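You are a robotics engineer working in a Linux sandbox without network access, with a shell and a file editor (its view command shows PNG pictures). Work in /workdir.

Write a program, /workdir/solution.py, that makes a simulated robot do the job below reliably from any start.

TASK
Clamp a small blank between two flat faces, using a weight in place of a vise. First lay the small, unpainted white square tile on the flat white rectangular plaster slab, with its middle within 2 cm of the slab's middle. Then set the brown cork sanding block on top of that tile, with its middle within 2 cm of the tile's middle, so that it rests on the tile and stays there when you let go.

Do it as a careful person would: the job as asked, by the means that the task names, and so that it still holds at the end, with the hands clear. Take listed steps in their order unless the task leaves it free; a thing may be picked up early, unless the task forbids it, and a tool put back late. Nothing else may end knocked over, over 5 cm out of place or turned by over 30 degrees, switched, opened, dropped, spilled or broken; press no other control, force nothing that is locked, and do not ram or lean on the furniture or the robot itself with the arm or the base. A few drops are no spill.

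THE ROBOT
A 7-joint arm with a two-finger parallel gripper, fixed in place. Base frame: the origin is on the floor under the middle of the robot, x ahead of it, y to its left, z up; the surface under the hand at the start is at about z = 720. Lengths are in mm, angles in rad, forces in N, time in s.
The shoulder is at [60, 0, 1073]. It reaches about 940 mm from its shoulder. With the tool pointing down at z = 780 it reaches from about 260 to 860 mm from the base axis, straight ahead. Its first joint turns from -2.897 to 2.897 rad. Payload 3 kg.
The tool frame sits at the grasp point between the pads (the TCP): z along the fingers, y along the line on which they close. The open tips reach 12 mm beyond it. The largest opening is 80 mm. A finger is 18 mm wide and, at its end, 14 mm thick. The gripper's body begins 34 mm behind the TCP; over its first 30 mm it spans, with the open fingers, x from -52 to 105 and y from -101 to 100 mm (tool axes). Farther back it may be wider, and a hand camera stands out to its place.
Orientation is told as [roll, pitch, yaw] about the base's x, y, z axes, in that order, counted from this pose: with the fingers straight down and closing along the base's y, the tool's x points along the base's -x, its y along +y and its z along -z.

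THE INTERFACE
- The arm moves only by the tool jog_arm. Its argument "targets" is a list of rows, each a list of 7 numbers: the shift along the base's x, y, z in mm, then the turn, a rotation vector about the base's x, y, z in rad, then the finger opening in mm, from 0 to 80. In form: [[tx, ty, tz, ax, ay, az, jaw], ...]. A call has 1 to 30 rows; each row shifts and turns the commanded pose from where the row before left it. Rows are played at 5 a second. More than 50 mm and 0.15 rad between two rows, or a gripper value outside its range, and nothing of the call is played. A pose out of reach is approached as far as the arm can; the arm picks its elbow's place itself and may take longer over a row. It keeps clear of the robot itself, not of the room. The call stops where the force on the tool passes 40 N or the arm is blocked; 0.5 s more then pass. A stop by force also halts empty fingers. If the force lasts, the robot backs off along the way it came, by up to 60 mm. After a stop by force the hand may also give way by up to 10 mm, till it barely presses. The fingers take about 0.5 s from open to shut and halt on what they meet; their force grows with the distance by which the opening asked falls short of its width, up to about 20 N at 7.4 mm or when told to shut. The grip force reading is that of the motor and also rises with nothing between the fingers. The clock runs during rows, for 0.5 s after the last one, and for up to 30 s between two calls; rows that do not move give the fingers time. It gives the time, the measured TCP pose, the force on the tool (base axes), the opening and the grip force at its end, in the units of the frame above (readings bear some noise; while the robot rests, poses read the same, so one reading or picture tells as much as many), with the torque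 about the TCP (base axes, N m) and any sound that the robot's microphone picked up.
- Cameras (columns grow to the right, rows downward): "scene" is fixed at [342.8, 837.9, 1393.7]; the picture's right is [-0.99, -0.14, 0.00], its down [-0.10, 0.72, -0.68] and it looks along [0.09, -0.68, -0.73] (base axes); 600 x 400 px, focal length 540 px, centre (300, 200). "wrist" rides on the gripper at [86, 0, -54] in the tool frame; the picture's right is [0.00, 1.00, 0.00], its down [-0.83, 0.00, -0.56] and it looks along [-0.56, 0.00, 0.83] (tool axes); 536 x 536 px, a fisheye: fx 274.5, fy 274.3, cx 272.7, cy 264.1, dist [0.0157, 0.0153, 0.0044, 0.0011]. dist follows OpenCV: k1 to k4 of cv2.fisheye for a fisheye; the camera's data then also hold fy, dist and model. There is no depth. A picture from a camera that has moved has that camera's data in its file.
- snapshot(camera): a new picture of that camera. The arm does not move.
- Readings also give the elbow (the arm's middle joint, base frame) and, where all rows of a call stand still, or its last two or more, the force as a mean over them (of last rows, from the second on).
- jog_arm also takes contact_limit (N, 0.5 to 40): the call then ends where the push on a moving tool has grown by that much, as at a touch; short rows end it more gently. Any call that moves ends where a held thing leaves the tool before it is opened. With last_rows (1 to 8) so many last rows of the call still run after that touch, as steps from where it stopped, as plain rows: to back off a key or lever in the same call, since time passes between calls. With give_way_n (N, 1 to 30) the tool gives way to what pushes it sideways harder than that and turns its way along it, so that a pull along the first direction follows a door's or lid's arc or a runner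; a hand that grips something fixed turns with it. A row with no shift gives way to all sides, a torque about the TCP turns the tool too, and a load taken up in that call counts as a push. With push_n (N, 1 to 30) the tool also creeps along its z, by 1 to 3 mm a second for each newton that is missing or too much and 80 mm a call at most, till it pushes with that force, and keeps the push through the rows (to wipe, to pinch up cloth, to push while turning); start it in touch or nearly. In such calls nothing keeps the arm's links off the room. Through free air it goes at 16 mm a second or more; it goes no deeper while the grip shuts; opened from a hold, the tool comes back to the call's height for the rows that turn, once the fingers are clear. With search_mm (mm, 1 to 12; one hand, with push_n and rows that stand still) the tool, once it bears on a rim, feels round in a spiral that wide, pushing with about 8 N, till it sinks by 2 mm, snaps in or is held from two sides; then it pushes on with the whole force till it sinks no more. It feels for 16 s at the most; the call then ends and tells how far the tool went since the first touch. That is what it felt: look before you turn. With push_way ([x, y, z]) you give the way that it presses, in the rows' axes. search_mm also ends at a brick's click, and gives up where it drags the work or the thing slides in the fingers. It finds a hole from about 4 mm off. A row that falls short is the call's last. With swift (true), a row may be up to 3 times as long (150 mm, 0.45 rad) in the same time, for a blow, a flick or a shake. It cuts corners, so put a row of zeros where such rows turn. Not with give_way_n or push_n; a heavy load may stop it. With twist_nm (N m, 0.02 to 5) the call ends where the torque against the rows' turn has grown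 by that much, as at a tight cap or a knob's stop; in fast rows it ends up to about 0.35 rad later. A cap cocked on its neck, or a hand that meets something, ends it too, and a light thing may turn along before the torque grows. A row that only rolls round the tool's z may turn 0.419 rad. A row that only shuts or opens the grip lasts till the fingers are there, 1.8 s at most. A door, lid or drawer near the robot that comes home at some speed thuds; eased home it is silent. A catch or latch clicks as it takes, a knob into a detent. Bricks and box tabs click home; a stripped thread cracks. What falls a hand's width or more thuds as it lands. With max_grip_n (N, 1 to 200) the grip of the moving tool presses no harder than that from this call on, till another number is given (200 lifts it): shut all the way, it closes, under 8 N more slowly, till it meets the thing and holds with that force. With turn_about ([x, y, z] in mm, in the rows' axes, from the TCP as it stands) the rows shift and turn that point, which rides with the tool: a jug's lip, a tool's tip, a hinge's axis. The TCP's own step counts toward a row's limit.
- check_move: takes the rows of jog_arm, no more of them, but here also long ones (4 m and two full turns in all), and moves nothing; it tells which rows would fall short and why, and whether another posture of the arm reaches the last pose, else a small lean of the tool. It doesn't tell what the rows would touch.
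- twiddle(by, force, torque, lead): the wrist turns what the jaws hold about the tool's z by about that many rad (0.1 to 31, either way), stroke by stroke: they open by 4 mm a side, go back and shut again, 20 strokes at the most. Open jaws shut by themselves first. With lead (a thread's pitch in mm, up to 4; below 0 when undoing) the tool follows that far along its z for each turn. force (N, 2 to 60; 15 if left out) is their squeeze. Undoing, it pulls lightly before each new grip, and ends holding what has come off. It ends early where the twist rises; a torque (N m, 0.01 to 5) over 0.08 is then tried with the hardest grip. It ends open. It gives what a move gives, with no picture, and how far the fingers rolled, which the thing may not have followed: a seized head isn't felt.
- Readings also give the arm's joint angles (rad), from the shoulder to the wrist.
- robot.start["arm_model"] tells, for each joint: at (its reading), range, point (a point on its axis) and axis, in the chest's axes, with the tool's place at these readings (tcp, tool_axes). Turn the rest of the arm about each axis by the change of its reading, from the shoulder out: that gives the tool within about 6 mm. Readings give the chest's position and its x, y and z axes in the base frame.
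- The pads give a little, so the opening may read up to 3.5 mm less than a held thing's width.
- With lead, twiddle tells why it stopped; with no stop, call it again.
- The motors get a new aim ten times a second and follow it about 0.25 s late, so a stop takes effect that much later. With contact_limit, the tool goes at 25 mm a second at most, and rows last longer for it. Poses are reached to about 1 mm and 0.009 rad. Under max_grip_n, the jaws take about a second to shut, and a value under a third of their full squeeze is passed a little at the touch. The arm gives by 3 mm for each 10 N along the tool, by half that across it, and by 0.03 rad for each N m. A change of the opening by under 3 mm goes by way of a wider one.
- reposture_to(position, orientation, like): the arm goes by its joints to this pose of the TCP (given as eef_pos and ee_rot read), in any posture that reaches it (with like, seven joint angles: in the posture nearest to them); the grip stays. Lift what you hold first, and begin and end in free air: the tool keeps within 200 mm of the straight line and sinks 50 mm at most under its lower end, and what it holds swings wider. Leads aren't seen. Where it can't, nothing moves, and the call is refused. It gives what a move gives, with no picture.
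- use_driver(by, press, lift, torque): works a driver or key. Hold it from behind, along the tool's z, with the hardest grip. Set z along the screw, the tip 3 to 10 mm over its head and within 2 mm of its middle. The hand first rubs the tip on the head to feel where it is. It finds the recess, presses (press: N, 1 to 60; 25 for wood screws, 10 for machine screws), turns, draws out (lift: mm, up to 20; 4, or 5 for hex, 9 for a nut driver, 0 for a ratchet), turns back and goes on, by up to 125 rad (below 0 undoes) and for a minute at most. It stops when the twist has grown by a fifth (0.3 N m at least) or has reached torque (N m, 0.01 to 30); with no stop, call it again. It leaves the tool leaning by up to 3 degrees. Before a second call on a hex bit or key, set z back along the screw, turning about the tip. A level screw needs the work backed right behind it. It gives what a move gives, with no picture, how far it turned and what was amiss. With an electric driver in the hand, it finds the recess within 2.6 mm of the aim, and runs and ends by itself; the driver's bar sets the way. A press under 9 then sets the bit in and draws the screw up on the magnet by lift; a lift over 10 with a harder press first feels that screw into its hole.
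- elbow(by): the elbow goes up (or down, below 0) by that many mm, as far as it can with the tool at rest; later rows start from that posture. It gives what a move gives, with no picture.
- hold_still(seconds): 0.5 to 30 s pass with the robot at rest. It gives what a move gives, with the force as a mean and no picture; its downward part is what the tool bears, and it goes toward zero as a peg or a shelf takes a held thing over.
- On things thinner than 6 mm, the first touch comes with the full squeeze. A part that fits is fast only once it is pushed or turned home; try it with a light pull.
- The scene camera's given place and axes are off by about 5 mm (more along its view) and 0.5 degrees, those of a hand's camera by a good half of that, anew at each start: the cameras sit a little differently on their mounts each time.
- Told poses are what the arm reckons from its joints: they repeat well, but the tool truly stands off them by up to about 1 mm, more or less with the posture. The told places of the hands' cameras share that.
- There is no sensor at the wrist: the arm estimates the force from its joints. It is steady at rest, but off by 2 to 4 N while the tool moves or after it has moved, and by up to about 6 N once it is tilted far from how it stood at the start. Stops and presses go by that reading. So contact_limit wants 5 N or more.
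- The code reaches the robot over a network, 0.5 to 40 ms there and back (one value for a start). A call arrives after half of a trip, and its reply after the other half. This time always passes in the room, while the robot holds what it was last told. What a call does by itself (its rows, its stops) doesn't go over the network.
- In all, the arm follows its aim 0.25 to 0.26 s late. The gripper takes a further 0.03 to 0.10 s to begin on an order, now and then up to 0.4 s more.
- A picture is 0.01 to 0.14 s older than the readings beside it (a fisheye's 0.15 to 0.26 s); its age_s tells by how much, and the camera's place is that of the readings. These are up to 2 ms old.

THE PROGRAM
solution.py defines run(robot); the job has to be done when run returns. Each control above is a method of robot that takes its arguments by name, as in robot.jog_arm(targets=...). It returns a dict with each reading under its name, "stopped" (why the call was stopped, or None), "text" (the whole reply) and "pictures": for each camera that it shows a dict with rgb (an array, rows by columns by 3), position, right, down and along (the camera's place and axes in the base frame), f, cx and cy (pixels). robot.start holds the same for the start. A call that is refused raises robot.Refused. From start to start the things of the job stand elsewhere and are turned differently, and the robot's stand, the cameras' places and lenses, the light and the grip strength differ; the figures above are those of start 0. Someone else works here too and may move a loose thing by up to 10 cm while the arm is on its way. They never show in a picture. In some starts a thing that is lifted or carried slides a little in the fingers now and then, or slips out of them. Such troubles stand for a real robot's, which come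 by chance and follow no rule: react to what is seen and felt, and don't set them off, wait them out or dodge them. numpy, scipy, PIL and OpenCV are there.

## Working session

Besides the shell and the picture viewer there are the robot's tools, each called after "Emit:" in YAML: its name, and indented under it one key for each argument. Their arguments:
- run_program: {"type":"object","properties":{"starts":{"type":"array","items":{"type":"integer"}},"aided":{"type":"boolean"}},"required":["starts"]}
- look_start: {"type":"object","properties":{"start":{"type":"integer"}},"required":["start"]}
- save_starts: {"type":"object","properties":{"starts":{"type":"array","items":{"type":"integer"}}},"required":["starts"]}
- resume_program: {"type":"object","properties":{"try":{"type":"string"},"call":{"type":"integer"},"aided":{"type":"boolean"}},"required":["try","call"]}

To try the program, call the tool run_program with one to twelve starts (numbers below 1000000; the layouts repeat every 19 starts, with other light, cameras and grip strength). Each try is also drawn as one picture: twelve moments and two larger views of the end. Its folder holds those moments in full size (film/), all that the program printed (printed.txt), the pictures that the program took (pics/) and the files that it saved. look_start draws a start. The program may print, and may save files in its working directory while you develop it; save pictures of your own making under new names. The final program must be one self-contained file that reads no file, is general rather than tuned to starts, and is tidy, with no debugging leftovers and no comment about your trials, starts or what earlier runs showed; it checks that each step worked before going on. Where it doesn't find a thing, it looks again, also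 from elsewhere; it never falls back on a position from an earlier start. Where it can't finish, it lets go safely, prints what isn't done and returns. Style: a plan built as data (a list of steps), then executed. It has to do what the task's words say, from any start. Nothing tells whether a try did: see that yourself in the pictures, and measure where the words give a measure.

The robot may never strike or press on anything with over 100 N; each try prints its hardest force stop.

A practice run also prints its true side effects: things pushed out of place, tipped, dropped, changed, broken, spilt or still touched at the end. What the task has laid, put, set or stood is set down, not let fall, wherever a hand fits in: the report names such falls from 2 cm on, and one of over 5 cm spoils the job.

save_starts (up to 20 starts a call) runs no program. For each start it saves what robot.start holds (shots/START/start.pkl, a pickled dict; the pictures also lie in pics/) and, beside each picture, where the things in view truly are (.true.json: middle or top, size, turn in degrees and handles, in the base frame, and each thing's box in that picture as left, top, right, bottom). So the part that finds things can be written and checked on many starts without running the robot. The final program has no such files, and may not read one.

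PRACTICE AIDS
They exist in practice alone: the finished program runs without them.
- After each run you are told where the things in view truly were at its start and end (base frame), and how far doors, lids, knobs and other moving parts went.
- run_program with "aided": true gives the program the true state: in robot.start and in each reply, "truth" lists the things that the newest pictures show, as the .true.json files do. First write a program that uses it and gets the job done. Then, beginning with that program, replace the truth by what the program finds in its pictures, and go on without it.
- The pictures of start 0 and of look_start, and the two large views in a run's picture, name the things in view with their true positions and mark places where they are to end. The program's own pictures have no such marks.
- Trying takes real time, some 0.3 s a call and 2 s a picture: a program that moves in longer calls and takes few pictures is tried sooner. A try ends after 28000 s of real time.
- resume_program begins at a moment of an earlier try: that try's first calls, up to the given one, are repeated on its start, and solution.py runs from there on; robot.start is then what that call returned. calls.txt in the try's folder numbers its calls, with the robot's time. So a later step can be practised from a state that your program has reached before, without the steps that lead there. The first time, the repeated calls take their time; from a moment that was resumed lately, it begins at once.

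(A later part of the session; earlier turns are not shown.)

View /workdir/dev/a.png

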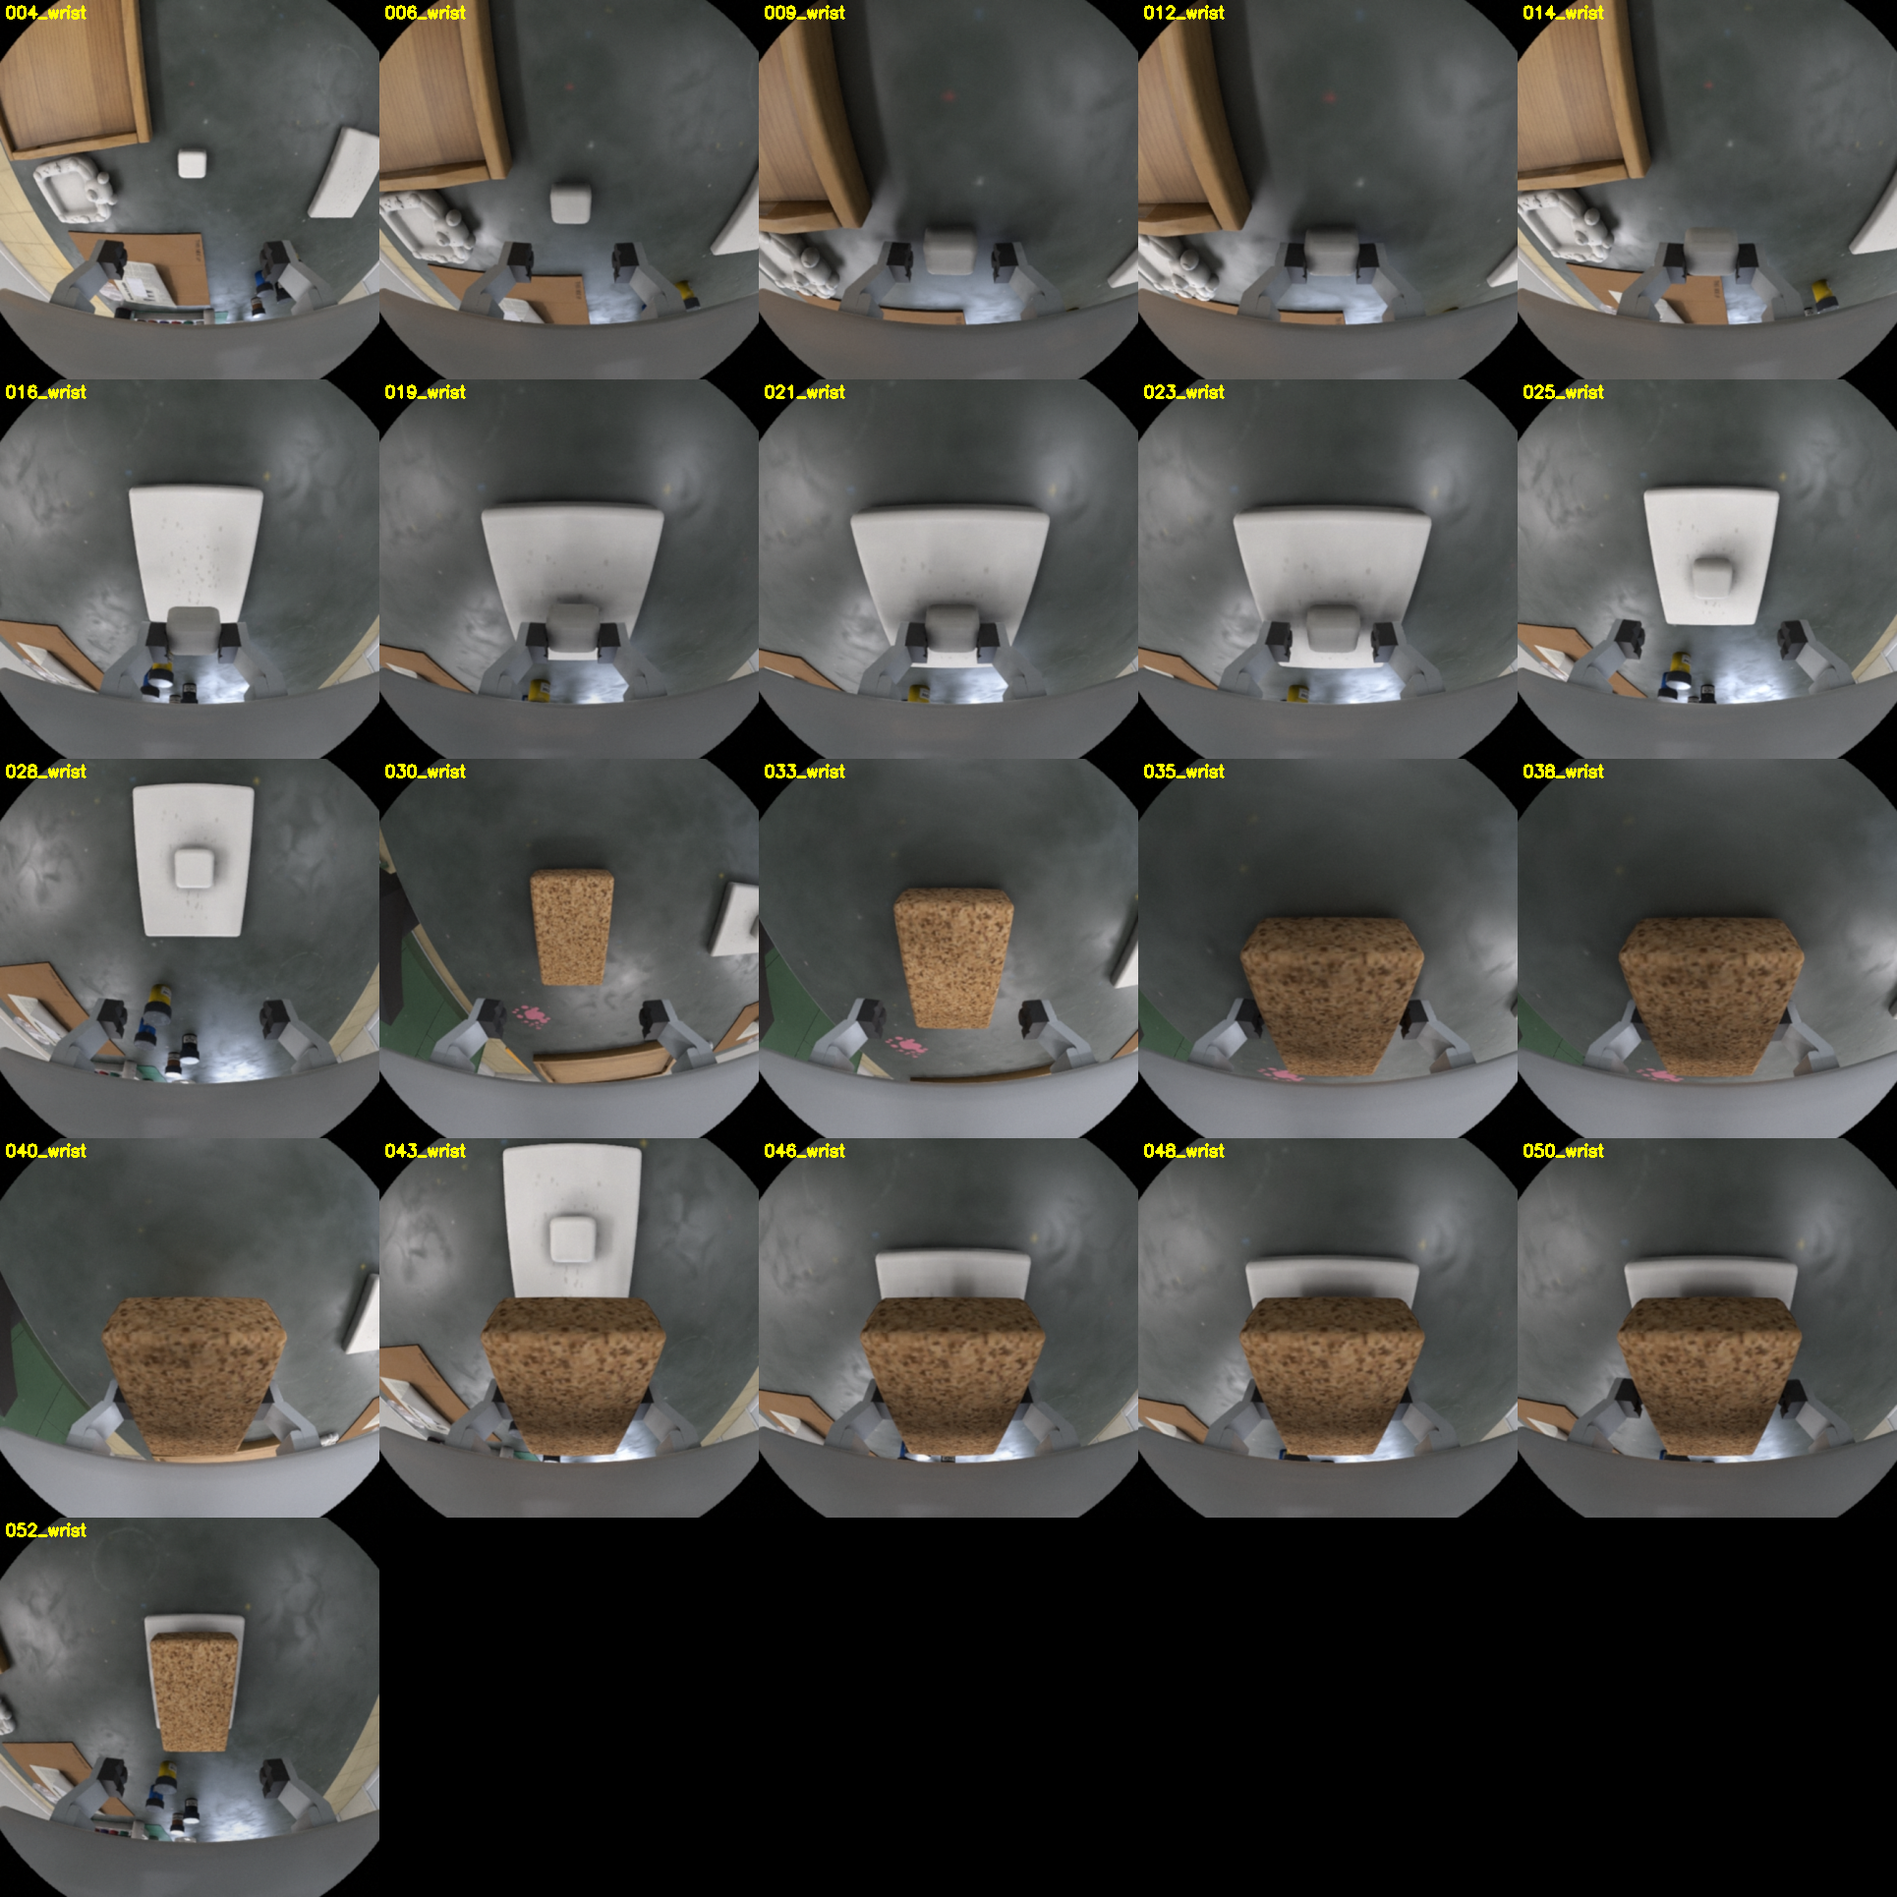

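```bash
cd /workdir; cat > dev/vision.py <<'E'
from dataclasses import dataclass, replace
from functools import cached_property
from itertools import product

import cv2
import numpy as np
from scipy.spatial.transform import Rotation

BENCH_Z = 720.0
SHOULDER = np.array([60.0, 0.0, 1073.0])
UP = np.array([0.0, 0.0, 1.0])


@dataclass(frozen=True)
class Thing:
    """A box with rounded edges; sizes in mm, longest side first."""
    name: str
    size: tuple
    rounding: float
    cork: bool = False

    @property
    def height(self):
        return self.size[2]


TILE = Thing("tile", (29.0, 28.0, 14.0), 4.0)
SLAB = Thing("slab", (130.0, 90.0, 14.0), 3.5)
BLOCK = Thing("block", (110.0, 62.0, 30.0), 3.0, cork=True)


@dataclass(frozen=True)
class Pose:
    """A place, and a turn counted from level (for the hand: from pointing straight down)."""
    at: np.ndarray
    turn: Rotation

    @staticmethod
    def of(at, yaw=0.0, lean=0.0):
        return Pose(np.array(at, float), Rotation.from_euler("ZY", [yaw, lean]))

    @property
    def yaw(self):
        ahead = self.turn.apply([1.0, 0.0, 0.0])
        return float(np.arctan2(ahead[1], ahead[0]))

    @property
    def tilt(self):
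        return float(np.arccos(np.clip(self.turn.apply(UP)[2], -1.0, 1.0)))

    def apply(self, points):
        return self.turn.apply(points) + self.at

    def shifted(self, by):
        return Pose(self.at + by, self.turn)

    def inverse(self):
        return Pose(-self.turn.inv().apply(self.at), self.turn.inv())

    def __mul__(self, other):
        return Pose(self.apply(other.at), self.turn * other.turn)


def wrap(angle, period=2 * np.pi):
    return (angle + period / 2) % period - period / 2


def sample(image, pixels):
    pixels = pixels.astype(np.float32)
    return cv2.remap(image, pixels[..., 0], pixels[..., 1], cv2.INTER_LINEAR,
                     borderMode=cv2.BORDER_REPLICATE)


def corners(low, high):
    return np.array(list(product(*zip(low, high))), float)


class View:
    """One picture with its camera model, and a mask of the pixels that show the room."""

    def __init__(self, picture, hand=None, opening=80.0):
        self.picture = picture
        self.rgb = cv2.GaussianBlur(picture["rgb"].astype(np.float32), (0, 0), 0.6)
        self.eye = np.array(picture["position"], float)
        self.axes = np.array([picture[k] for k in ("right", "down", "along")], float)
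        self.clear = np.zeros(self.rgb.shape[:2], np.float32)
        self.clear[3:-3, 3:-3] = 1.0
        if hand is not None:
            self.mask_gripper(hand, opening)

    def project(self, points):
        pic = self.picture
        local = (points - self.eye) @ self.axes.T
        across = np.maximum(np.hypot(local[..., 0], local[..., 1]), 1e-9)
        if pic.get("model") == "fisheye":
            angle = np.arctan2(across, local[..., 2])
            radius = angle * np.polyval([*pic["dist"][::-1], 1.0], angle ** 2)
        else:
            radius = across / np.maximum(local[..., 2], 1e-3)
        focal = np.array([pic["f"], pic.get("fy", pic["f"])])
        pixels = local[..., :2] * (radius / across)[..., None] * focal + [pic["cx"], pic["cy"]]
        return np.clip(pixels - 0.5, -5000, 5000)

    def mask(self, points, margin):
        """Hide the convex body that these points span."""
        steps = np.linspace(0, 1, 9)[:, None, None, None]
        dense = (points[:, None] * steps + points[None] * (1 - steps)).reshape(-1, 3)
        hull = cv2.convexHull(np.round(self.project(dense)).astype(np.int32))
        cv2.fillConvexPoly(self.clear, hull, 0.0)
        cv2.polylines(self.clear, [hull], True, 0.0, 2 * margin)

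    def mask_gripper(self, hand, opening):
        rows, columns = np.indices(self.clear.shape)
        self.clear[np.hypot(columns - self.picture["cx"], rows - self.picture["cy"]) > 290] = 0
        self.clear[rows > 0.76 * len(rows)] = 0
        for side in (-1, 1):
            tip = corners((-9, side * opening / 2, -12), (9, side * (opening / 2 + 14), 8))
            root = corners((-10, side * (opening / 2 + 10), 20), (10, side * (opening / 2 + 27), 36))
            self.mask(hand.apply(np.vstack([tip, root])), 12)

    @cached_property
    def whiteness(self):
        return np.log(self.rgb.min(axis=2) + 20.0)

    @cached_property
    def brownness(self):
        red, blue = self.rgb[..., 0], self.rgb[..., 2]
        return np.clip(3.0 * (red - blue) / (red + blue + 12.0), -0.5, 1.2)

    def feature(self, thing):
        return self.brownness if thing.cork else self.whiteness

    def from_above(self, image, centre, half, step):
        """Resample onto the level plane through centre; rows run along y, columns along x."""
        ticks = np.arange(-round(half / step), round(half / step) + 1) * step
        x, y = np.meshgrid(ticks + centre[0], ticks + centre[1])
        points = np.dstack([x, y, np.full_like(x, centre[2])])
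        pixels = self.project(points)
        return sample(image, pixels), sample(self.clear, pixels) > 0.99, points


@dataclass(frozen=True)
class Sighting:
    pose: Pose
    support: float    # share of the visible outline that lies on an edge of the picture
    visible: float    # share of the outline that is in view
    contrast: float


def surface_points(thing):
    directions = np.array([d for d in product((0, 0.5, 1), repeat=3) if max(d) == 1])
    directions /= np.linalg.norm(directions, axis=1, keepdims=True)
    octant = np.array(thing.size) / 2 - thing.rounding * (1 - directions)
    return np.vstack([octant * signs for signs in product((-1, 1), repeat=3)])


def outline(view, thing, pose, count=96):
    """Points of the thing's silhouette in its own frame, with their pixels and outward normals."""
    points = surface_points(thing)
    rays = pose.apply(points) - view.eye
    rays = Rotation.align_vectors([UP], [pose.at - view.eye])[0].apply(rays)
    flat = (1000 * rays[:, :2] / np.maximum(rays[:, 2:], 1.0)).astype(np.float32)
    ring = points[cv2.convexHull(flat, returnPoints=False)[:, 0]]
    ring = np.vstack([ring, ring[:1]])
    length = np.r_[0, np.cumsum(np.linalg.norm(np.diff(view.project(pose.apply(ring)), axis=0), axis=1))]
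    stations = (np.arange(count) + 0.5) / count * length[-1]
    rim = np.column_stack([np.interp(stations, length, ring[:, k]) for k in range(3)])
    pixels = view.project(pose.apply(rim))
    tangent = np.roll(pixels, -1, axis=0) - np.roll(pixels, 1, axis=0)
    normal = tangent[:, ::-1] * [1, -1] / (np.linalg.norm(tangent, axis=1, keepdims=True) + 1e-9)
    normal *= np.sign(np.sum(normal * (pixels - pixels.mean(axis=0))))
    return rim, pixels, normal


def find_edges(view, thing, pixels, normal, reach):
    """Offset and strength of the best inside-to-outside step along each normal."""
    offsets = np.arange(-2 * round(reach) - 4, 2 * round(reach) + 5) / 2
    line = pixels[:, None] + offsets[:, None] * normal[:, None]
    tangent = normal[:, None, ::-1] * [1, -1]
    profile = np.mean([sample(view.feature(thing), line + k * tangent) for k in (-1, 0, 1)], axis=0)
    step = sum(profile[:, 4 - k:-4 - k] - profile[:, 4 + k:len(offsets) - 4 + k] for k in (1, 2, 3, 4)) / 4
    offsets = offsets[4:-4]
    best = np.argmax(step * (1 - 0.3 * (offsets / offsets[-1]) ** 2), axis=1)
    strength = step[np.arange(len(step)), best]
    in_view = sample(view.clear, line).min(axis=1) > 0.99
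    return offsets[best], strength, in_view


LEVEL = (30.0, 30.0, 2.0, 0.005, 0.005, 0.5)
LOOSE = (30.0, 30.0, 20.0, 0.2, 0.2, 0.5)


def fit(view, thing, guess, freedom=LEVEL, reach=8.0):
    """Pull the thing's outline onto the picture's edges.

    freedom: how far it may stray from the guess, as shifts and turns along its own axes.
    reach: how far the edges may lie from the guessed outline, in mm.
    """
    def pose_at(change):
        return guess * Pose(change[:3], Rotation.from_rotvec(change[3:]))

    freedom = np.array(freedom)
    nudges = np.diag([0.1, 0.1, 0.1, 0.002, 0.002, 0.002])
    scale = view.picture["f"] / np.linalg.norm(guess.at - view.eye)
    change = np.zeros(6)
    for share in (1.0, 1.0, 0.7, 0.5, 0.35, 0.25, 0.15, 0.15):
        span = max(3.0, share * reach * scale)
        rim, pixels, normal = outline(view, thing, pose_at(change))
        offset, strength, in_view = find_edges(view, thing, pixels, normal, span)
        if in_view.sum() < 12:
            return Sighting(guess, 0.0, 0.0, 0.0)
        slope = np.column_stack([
            np.sum((view.project(pose_at(change + nudge).apply(rim)) - pixels) * normal, axis=1) / nudge.sum()
            for nudge in nudges])
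        trust = in_view * np.clip(strength / max(np.median(strength[in_view]), 0.02), 0, 1) ** 2
        update = np.zeros(6)
        for _ in range(4):
            weight = 0.25 * trust / (1 + ((offset - slope @ update) / (span / 3)) ** 2) ** 2
            update = np.linalg.solve(slope.T @ (slope * weight[:, None]) + np.diag(freedom ** -2),
                                     slope.T @ (weight * offset) - change / freedom ** 2)
        change = change + update
    pose = pose_at(change)
    _, pixels, normal = outline(view, thing, pose)
    offset, strength, in_view = find_edges(view, thing, pixels, normal, max(4.0, 3.0 * scale))
    if in_view.sum() < 12:
        return Sighting(guess, 0.0, 0.0, 0.0)
    contrast = float(np.median(strength[in_view]))
    on_edge = (np.abs(offset) <= max(1.0, 1.2 * scale)) & (strength > max(0.015, 0.25 * contrast))
    return Sighting(pose, float(on_edge[in_view].mean()), float(in_view.mean()), contrast)


def rectangle(length, width, yaw, step, half):
    ticks = np.arange(-half, half + 1) * step
    x, y = np.meshgrid(ticks, ticks)
    along, across = x * np.cos(yaw) + y * np.sin(yaw), y * np.cos(yaw) - x * np.sin(yaw)
    return ((np.abs(along) <= length / 2) & (np.abs(across) <= width / 2)).astype(np.float32)


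def proposals(view, thing, centre, half, count):
    """Level poses near centre where a patch of the thing's size and colour stands out."""
    length, width, height = thing.size
    step = width / 14 if thing is TILE else 3.0
    top = np.array(centre) + UP * height / 2
    image, seen, points = view.from_above(view.feature(thing), top, half + length, step)
    seen = seen.astype(np.float32)
    radius = int((np.hypot(length, width) / 2 + 20) / step)

    def mean(values, kernel):
        share = cv2.filter2D(seen, -1, kernel / kernel.sum())
        return cv2.filter2D(values * seen, -1, kernel / kernel.sum()) / (share + 1e-3), share

    yaws = np.arange(0, np.pi / 2 if thing is TILE else np.pi, np.pi / 16)
    scores = []
    for yaw in yaws:
        inner = rectangle(length - 4, width - 4, yaw, step, radius)
        ring = rectangle(length + 22, width + 22, yaw, step, radius) - rectangle(length + 2, width + 2, yaw, step, radius)
        inside, share = mean(image, inner)
        spread = np.sqrt(np.maximum(mean(image ** 2, inner)[0] - inside ** 2, 0))
        outside, ring_share = mean(image, ring)
        scores.append(np.where((share > 0.6) & (ring_share > 0.4), inside - outside - 0.7 * spread, -1))
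    score, best_yaw = np.max(scores, axis=0), yaws[np.argmax(scores, axis=0)]
    distance = np.linalg.norm(points[..., :2] - SHOULDER[:2], axis=2)
    score[(distance < 200) | (distance > 930) | (np.abs(points - top).max(axis=2) > half)] = -1
    found = []
    while len(found) < count and score.max() > 0:
        cell = np.unravel_index(score.argmax(), score.shape)
        found.append(Pose.of(points[cell] - UP * height / 2, best_yaw[cell]))
        score[np.linalg.norm(points - points[cell], axis=2) < 0.7 * width] = -1
    return found


def top_face(view, thing, pose):
    """Colours on a grid over the visible middle of the thing's top face."""
    length, width, height = thing.size
    x, y = np.meshgrid(np.linspace(-0.36, 0.36, 32) * length, np.linspace(-0.33, 0.33, 20) * width)
    grid = np.column_stack([x.ravel(), y.ravel(), np.full(x.size, height / 2)])
    pixels = view.project(pose.apply(grid)).reshape(*x.shape, 2)
    return sample(view.rgb, pixels), sample(view.clear, pixels) > 0.99


def looks(view, thing, pose):
    colours, seen = top_face(view, thing, pose)
    if seen.sum() < 30: return (0,0,0,0,0)
    red, green, blue = np.median(colours[seen], axis=0)
    grey = np.log(colours.mean(axis=2) + 10)
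    grain = np.median(np.abs(grey - cv2.GaussianBlur(grey, (0, 0), 2))[seen])
    spread = np.subtract(*np.percentile(grey[seen], [85, 15]))
    return (red - blue) / (red + blue+1), (green-(red+blue)/2)/(green+1), green, grain, spread
E
cat > dev/t1.py <<'E'
import sys,pickle,json,time; sys.path.insert(0,'dev')
from vision import *
NAMES={'blank tile':TILE,'plaster plaque':SLAB,'sanding block':BLOCK}
cam=sys.argv[1]
for s in map(int,sys.argv[2:]):
    d=pickle.load(open(f'shots/{s}/start.pkl','rb'))
    T={}
    for c in ['scene','wrist']:
        for t in json.load(open(f'shots/{s}/pics/000_{c}.true.json'))['things']: T[t['name']]=t
    hand=Pose(np.array(d['eef_pos']),Rotation.from_euler('xyz',d['ee_rot']))
    v=View(d['pictures'][cam],hand if cam=='wrist' else None)
    for n,th in NAMES.items():
        t0=time.time()
        S=[fit(v,th,p) for p in proposals(v,th,[450,200,BENCH_Z+th.height/2],620,8)]
        tr=np.array(T[n]['centre'])
        good=[(i,x) for i,x in enumerate(S) if np.linalg.norm((x.pose.at-tr)[:2])<25]
        bad=sorted([x for x in S if np.linalg.norm((x.pose.at-tr)[:2])>=25],key=lambda x:-x.support)
        f=lambda x:f'sup {x.support:.2f} vis {x.visible:.2f} c {x.contrast:.2f} L '+' '.join(f'{a:.3f}' if a<5 else f'{a:.0f}' for a in looks(v,th,x.pose))
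        o=f'{s:2d} {th.name:5s} '
        if good:
            i,x=max(good,key=lambda a:a[1].support); o+=f'#{i} e {np.round(x.pose.at-tr).astype(int)} {np.degrees(wrap(x.pose.yaw-np.radians(T[n]["yaw"]),np.pi/2)):.0f} '+f(x)
        else: o+='MISS'
        if bad and bad[0].support>0.5: o+=f' | {np.round(bad[0].pose.at[:2]).astype(int)} '+f(bad[0])
        print(o)
print(time.time()-t0)
E
python3 dev/t1.py scene $(seq 0 18)
```

```text
 0 tile  MISS | [891 352] sup 0.86 vis 0.44 c 0.58 L -0.009 0.008 140 0.009 0.109
 0 slab  #0 e [4 2 0] -0 sup 1.00 vis 1.00 c 0.70 L -0.011 0.005 189 0.005 0.018
 0 block #2 e [3 2 1] 1 sup 1.00 vis 1.00 c 0.52 L 0.283 0.012 114 0.049 0.165 | [876 293] sup 0.54 vis 0.79 c 0.52 L 0.272 -0.008 95 0.006 0.038
 1 tile  MISS | [ 592 -365] sup 0.71 vis 1.00 c 0.52 L -0.030 -0.015 141 0.002 0.076
 1 slab  #0 e [12  2  1] 0 sup 1.00 vis 1.00 c 0.63 L 0.027 0.003 209 0.004 0.012 | [  33 -343] sup 0.55 vis 0.65 c 0.04 L -0.012 -0.019 186 0.004 0.106
 1 block #0 e [11 -2  1] 3 sup 0.85 vis 1.00 c 0.53 L 0.318 0.005 125 0.052 0.173 | [924 255] sup 0.59 vis 1.00 c 0.50 L 0.306 -0.014 108 0.004 0.025
 2 tile  #0 e [1 1 0] -2 sup 1.00 vis 1.00 c 0.78 L 0.020 0.004 220 0.002 0.014 | [228 530] sup 0.80 vis 1.00 c 0.52 L -0.007 0.001 198 0.002 0.082
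 2 slab  #0 e [ 0  1 -1] 0 sup 1.00 vis 0.88 c 0.88 L 0.014 0.003 234 0.003 0.016 | [277  36] sup 0.55 vis 1.00 c 0.04 L 0.005 0.064 79 0.016 0.530
 2 block #2 e [2 1 1] 0 sup 1.00 vis 1.00 c 0.51 L 0.299 0.004 147 0.051 0.157 | [ 437 -397] sup 0.68 vis 0.43 c 0.60 L 0.375 0.024 127 0.029 0.200
 3 tile  #0 e [0 1 0] -0 sup 0.85 vis 1.00 c 0.54 L -0.029 0.005 212 0.001 0.010 | [776 338] sup 0.52 vis 1.00 c 0.63 L -0.028 0.004 227 0.001 0.008
 3 slab  #0 e [ 1 -1  0] -0 sup 0.79 vis 1.00 c 0.72 L -0.027 0.004 226 0.003 0.012
 3 block #0 e [1 1 1] -1 sup 1.00 vis 1.00 c 0.56 L 0.245 0.020 140 0.029 0.108 | [740  95] sup 0.90 vis 0.42 c 0.56 L 0.317 0.020 94 0.067 0.293
 4 tile  #2 e [  4 -12   0] -1 sup 0.91 vis 1.00 c 0.52 L -0.009 0.006 211 0.001 0.012 | [412   0] sup 0.53 vis 1.00 c 0.46 L 0.164 0.067 138 0.004 0.068
 4 slab  #1 e [  5 -12   0] -0 sup 0.95 vis 1.00 c 0.40 L -0.010 0.006 213 0.003 0.012
 4 block #0 e [ 4 -9  0] -0 sup 1.00 vis 1.00 c 0.53 L 0.274 0.017 128 0.040 0.132 | [816 335] sup 0.60 vis 1.00 c 0.50 L 0.260 -0.010 108 0.003 0.023
 5 tile  #1 e [5 9 0] 0 sup 0.71 vis 1.00 c 0.55 L -0.027 -0.015 241 0.002 0.015
 5 slab  #0 e [ 6  9 -1] -0 sup 1.00 vis 1.00 c 0.80 L -0.033 -0.020 234 0.004 0.013 | [810   5] sup 0.73 vis 1.00 c 0.15 L 0.100 0.028 201 0.004 0.028
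 5 block MISS
 6 tile  #0 e [-8 -6  0] -1 sup 0.82 vis 1.00 c 0.75 L 0.032 -0.005 245 0.001 0.010 | [564 621] sup 0.52 vis 0.66 c 0.81 L 0.021 -0.005 246 0.007 0.090
 6 slab  #1 e [-9 -4  0] -0 sup 1.00 vis 1.00 c 0.74 L 0.037 -0.014 242 0.003 0.009 | [647 516] sup 0.65 vis 0.42 c 0.43 L 0.042 0.045 99 0.046 0.637
 6 block #0 e [-8 -7  0] -1 sup 0.54 vis 1.00 c 0.45 L 0.320 -0.016 155 0.023 0.089 | [582 511] sup 0.53 vis 1.00 c 0.07 L 0.381 0.000 136 0.035 0.306
 7 tile  #0 e [ 2 -1  0] 3 sup 0.99 vis 1.00 c 0.70 L -0.022 0.001 227 0.002 0.015 | [533 586] sup 0.51 vis 1.00 c 0.59 L -0.025 -0.001 228 0.001 0.005
 7 slab  #0 e [1 2 0] 0 sup 1.00 vis 1.00 c 0.80 L -0.024 0.000 228 0.003 0.012 | [803 198] sup 0.55 vis 1.00 c 0.38 L -0.024 0.000 211 0.023 0.332
 7 block #2 e [1 3 1] 0 sup 0.69 vis 1.00 c 0.53 L 0.259 0.019 137 0.026 0.096
 8 tile  #0 e [ 0 -8  0] 1 sup 1.00 vis 1.00 c 0.61 L 0.007 -0.011 190 0.003 0.021 | [ 826 -430] sup 1.00 vis 0.27 c 0.50 L 0.014 -0.014 148 0.003 0.012
 8 slab  #0 e [ 0 -3  1] 0 sup 1.00 vis 1.00 c 0.81 L 0.006 -0.012 185 0.004 0.014 | [326 221] sup 0.71 vis 1.00 c 0.14 L 0.167 0.055 99 0.013 0.174
 8 block #3 e [20 15  0] 2 sup 0.58 vis 1.00 c 0.07 L 0.309 -0.012 101 0.026 0.466 | [ 785 -383] sup 0.52 vis 0.86 c 0.47 L 0.282 -0.031 96 0.005 0.037
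 9 tile  #4 e [ 4 -1  0] -1 sup 0.57 vis 1.00 c 0.49 L 0.033 0.002 233 0.001 0.011 | [450 -90] sup 0.60 vis 1.00 c 0.26 L 0.166 -0.024 160 0.012 0.075
 9 slab  #0 e [5 0 0] 1 sup 0.96 vis 1.00 c 0.53 L 0.033 -0.001 240 0.003 0.017 | [ 757 -114] sup 0.57 vis 1.00 c 0.11 L 0.174 0.042 197 0.003 0.032
 9 block #0 e [4 0 0] 0 sup 1.00 vis 1.00 c 0.50 L 0.322 -0.003 140 0.028 0.101 | [420 133] sup 0.53 vis 1.00 c 0.05 L 0.333 -0.005 128 0.044 0.801
10 tile  #0 e [-1 -3  0] -5 sup 0.80 vis 1.00 c 0.65 L -0.023 0.016 221 0.002 0.015 | [611 231] sup 0.52 vis 1.00 c 0.44 L -0.025 0.015 225 0.001 0.011
10 slab  #0 e [-1 -1 -1] 1 sup 1.00 vis 1.00 c 0.66 L -0.022 0.015 223 0.003 0.017 | [ 346 -163] sup 0.55 vis 0.49 c 0.22 L 0.126 0.083 126 0.011 0.064
10 block #7 e [ 2 -6  0] -1 sup 1.00 vis 1.00 c 0.55 L 0.264 0.029 132 0.025 0.097 | [740 163] sup 0.80 vis 0.48 c 0.59 L 0.275 0.008 106 0.031 0.358
11 tile  #3 e [-11  16   0] 4 sup 0.58 vis 1.00 c 0.57 L 0.068 -0.006 201 0.003 0.025 | [336 -40] sup 0.59 vis 1.00 c 0.21 L 0.265 -0.057 119 0.002 0.082
11 slab  #0 e [-12  13   0] -0 sup 0.89 vis 1.00 c 0.62 L 0.069 -0.008 202 0.003 0.016 | [913 386] sup 0.61 vis 1.00 c 0.59 L 0.075 -0.003 176 0.022 0.253
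11 block #1 e [-11  16   0] 1 sup 0.98 vis 1.00 c 0.52 L 0.366 -0.025 116 0.026 0.091
12 tile  #0 e [-5  2  0] -7 sup 0.82 vis 1.00 c 0.61 L -0.039 -0.003 212 0.002 0.025 | [  80 -260] sup 0.52 vis 1.00 c 0.71 L -0.043 -0.020 183 0.002 0.103
12 slab  #0 e [-6  1  0] 0 sup 1.00 vis 1.00 c 0.68 L -0.040 -0.005 215 0.004 0.020
12 block #4 e [-3  2  1] 1 sup 0.96 vis 1.00 c 0.50 L 0.246 0.016 128 0.037 0.123 | [855 332] sup 0.95 vis 0.39 c 0.54 L 0.233 -0.010 110 0.009 0.032
13 tile  #0 e [3 5 0] -2 sup 0.97 vis 1.00 c 0.55 L -0.006 0.008 226 0.002 0.013
13 slab  #0 e [4 3 0] -0 sup 1.00 vis 1.00 c 0.73 L -0.008 0.007 224 0.003 0.012
13 block #1 e [2 3 0] -0 sup 1.00 vis 1.00 c 0.56 L 0.289 0.013 144 0.053 0.165 | [579   5] sup 0.81 vis 0.50 c 0.57 L 0.355 0.009 106 0.037 0.332
14 tile  #0 e [-17  -3   0] 0 sup 0.76 vis 1.00 c 0.82 L 0.008 -0.014 220 0.001 0.010 | [-125 -283] sup 0.61 vis 1.00 c 0.22 L -0.020 -0.023 209 0.004 0.069
14 slab  #0 e [-16   0   1] 0 sup 0.70 vis 1.00 c 0.81 L 0.006 -0.016 216 0.003 0.012
14 block #2 e [15  4  0] -7 sup 0.27 vis 1.00 c 0.04 L 0.287 -0.006 127 0.040 0.464 | [638 -20] sup 0.81 vis 0.38 c 0.04 L 0.329 0.020 128 0.021 0.263
15 tile  MISS | [642  67] sup 0.66 vis 1.00 c 0.62 L -0.010 -0.021 188 0.003 0.110
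15 slab  #0 e [6 4 0] 1 sup 0.98 vis 1.00 c 0.59 L 0.031 0.007 249 0.002 0.011 | [-55 336] sup 0.56 vis 0.56 c 0.63 L 0.213 0.054 114 0.011 0.101
15 block #1 e [ 2 -1  1] 3 sup 0.77 vis 1.00 c 0.47 L 0.336 -0.004 135 0.028 0.105 | [902 265] sup 0.60 vis 1.00 c 0.46 L 0.322 -0.022 130 0.002 0.019
16 tile  #0 e [2 9 0] 2 sup 0.78 vis 1.00 c 0.75 L -0.026 -0.005 220 0.002 0.032 | [538 515] sup 0.52 vis 1.00 c 0.45 L -0.028 -0.007 225 0.001 0.008
16 slab  #0 e [ 3 10  0] -0 sup 1.00 vis 1.00 c 0.66 L -0.028 -0.007 226 0.003 0.013 | [-105  835] sup 0.62 vis 0.58 c 0.11 L 0.053 0.027 160 0.010 0.455
16 block #0 e [2 7 1] 0 sup 1.00 vis 1.00 c 0.59 L 0.250 0.009 141 0.042 0.136 | [504 258] sup 0.51 vis 1.00 c 0.07 L 0.253 -0.010 127 0.055 0.821
17 tile  #0 e [ 1 -1  0] -1 sup 0.82 vis 1.00 c 0.76 L 0.020 -0.006 229 0.001 0.010 | [-146  153] sup 0.59 vis 1.00 c 0.71 L -0.034 -0.020 175 0.008 0.165
17 slab  #0 e [2 2 0] -0 sup 1.00 vis 1.00 c 0.84 L 0.017 -0.008 226 0.002 0.009 | [835  74] sup 0.65 vis 1.00 c 0.18 L 0.316 0.014 139 0.016 0.091
17 block #0 e [17  9  0] 1 sup 0.26 vis 1.00 c 0.07 L 0.270 -0.010 146 0.044 0.150 | [ 829 -236] sup 0.53 vis 0.53 c 0.55 L 0.711 0.085 97 0.019 0.512
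18 tile  #0 e [ -2 -10   0] -1 sup 0.77 vis 1.00 c 0.72 L 0.017 -0.001 224 0.002 0.018 | [  15 -179] sup 0.54 vis 1.00 c 0.63 L 0.001 -0.017 197 0.002 0.022
18 slab  #0 e [-4 -8  1] 1 sup 1.00 vis 1.00 c 0.88 L 0.014 -0.002 225 0.003 0.022 | [875 209] sup 0.52 vis 1.00 c 0.18 L 0.018 -0.005 207 0.030 0.376
18 block #2 e [-4 -8  0] 1 sup 0.73 vis 1.00 c 0.51 L 0.305 0.004 135 0.028 0.102 | [943 286] sup 0.58 vis 0.97 c 0.51 L 0.287 -0.018 121 0.003 0.024
0.8500332832336426
```

```bash
cd /workdir; cat > dev/t2.py <<'E'
import sys,pickle,json,time; sys.path.insert(0,'dev')
from vision import *
NAMES={'blank tile':TILE,'plaster plaque':SLAB,'sanding block':BLOCK}
rows=[]
for n,th in [('blank tile',TILE),('sanding block',BLOCK)]:
  ims=[]
  for s in [0,1,5,9,11,14,15,17]:
    d=pickle.load(open(f'shots/{s}/start.pkl','rb'))
    T={t['name']:t for t in json.load(open(f'shots/{s}/pics/000_scene.true.json'))['things']}
    v=View(d['pictures']['scene'])
    p=Pose.of(T[n]['centre'],np.radians(T[n]['yaw']))
    x=fit(v,th,p,reach=15)
    c=np.round(v.project(x.pose.at)).astype(int); h=20 if th is TILE else 60; k=240/(2*h)
    im=cv2.getRectSubPix(np.ascontiguousarray(d['pictures']['scene']['rgb']),(2*h,2*h),(c[0]-0.5,c[1]-0.5))
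    im=cv2.resize(im,None,fx=k,fy=k,interpolation=cv2.INTER_NEAREST)[:,:,::-1].copy()
    for q in outline(v,th,x.pose,48)[1]: cv2.circle(im,tuple(((q-c+h+0.5)*k).astype(int)),1,(0,0,255),-1)
    cv2.putText(im,f'{s} {x.support:.2f}',(5,18),0,0.55,(0,255,255),2)
    ims.append(im)
  rows.append(np.hstack(ims))
cv2.imwrite('dev/a.png',np.vstack(rows))
E
python3 dev/t2.py
```

```text
(no output)
```

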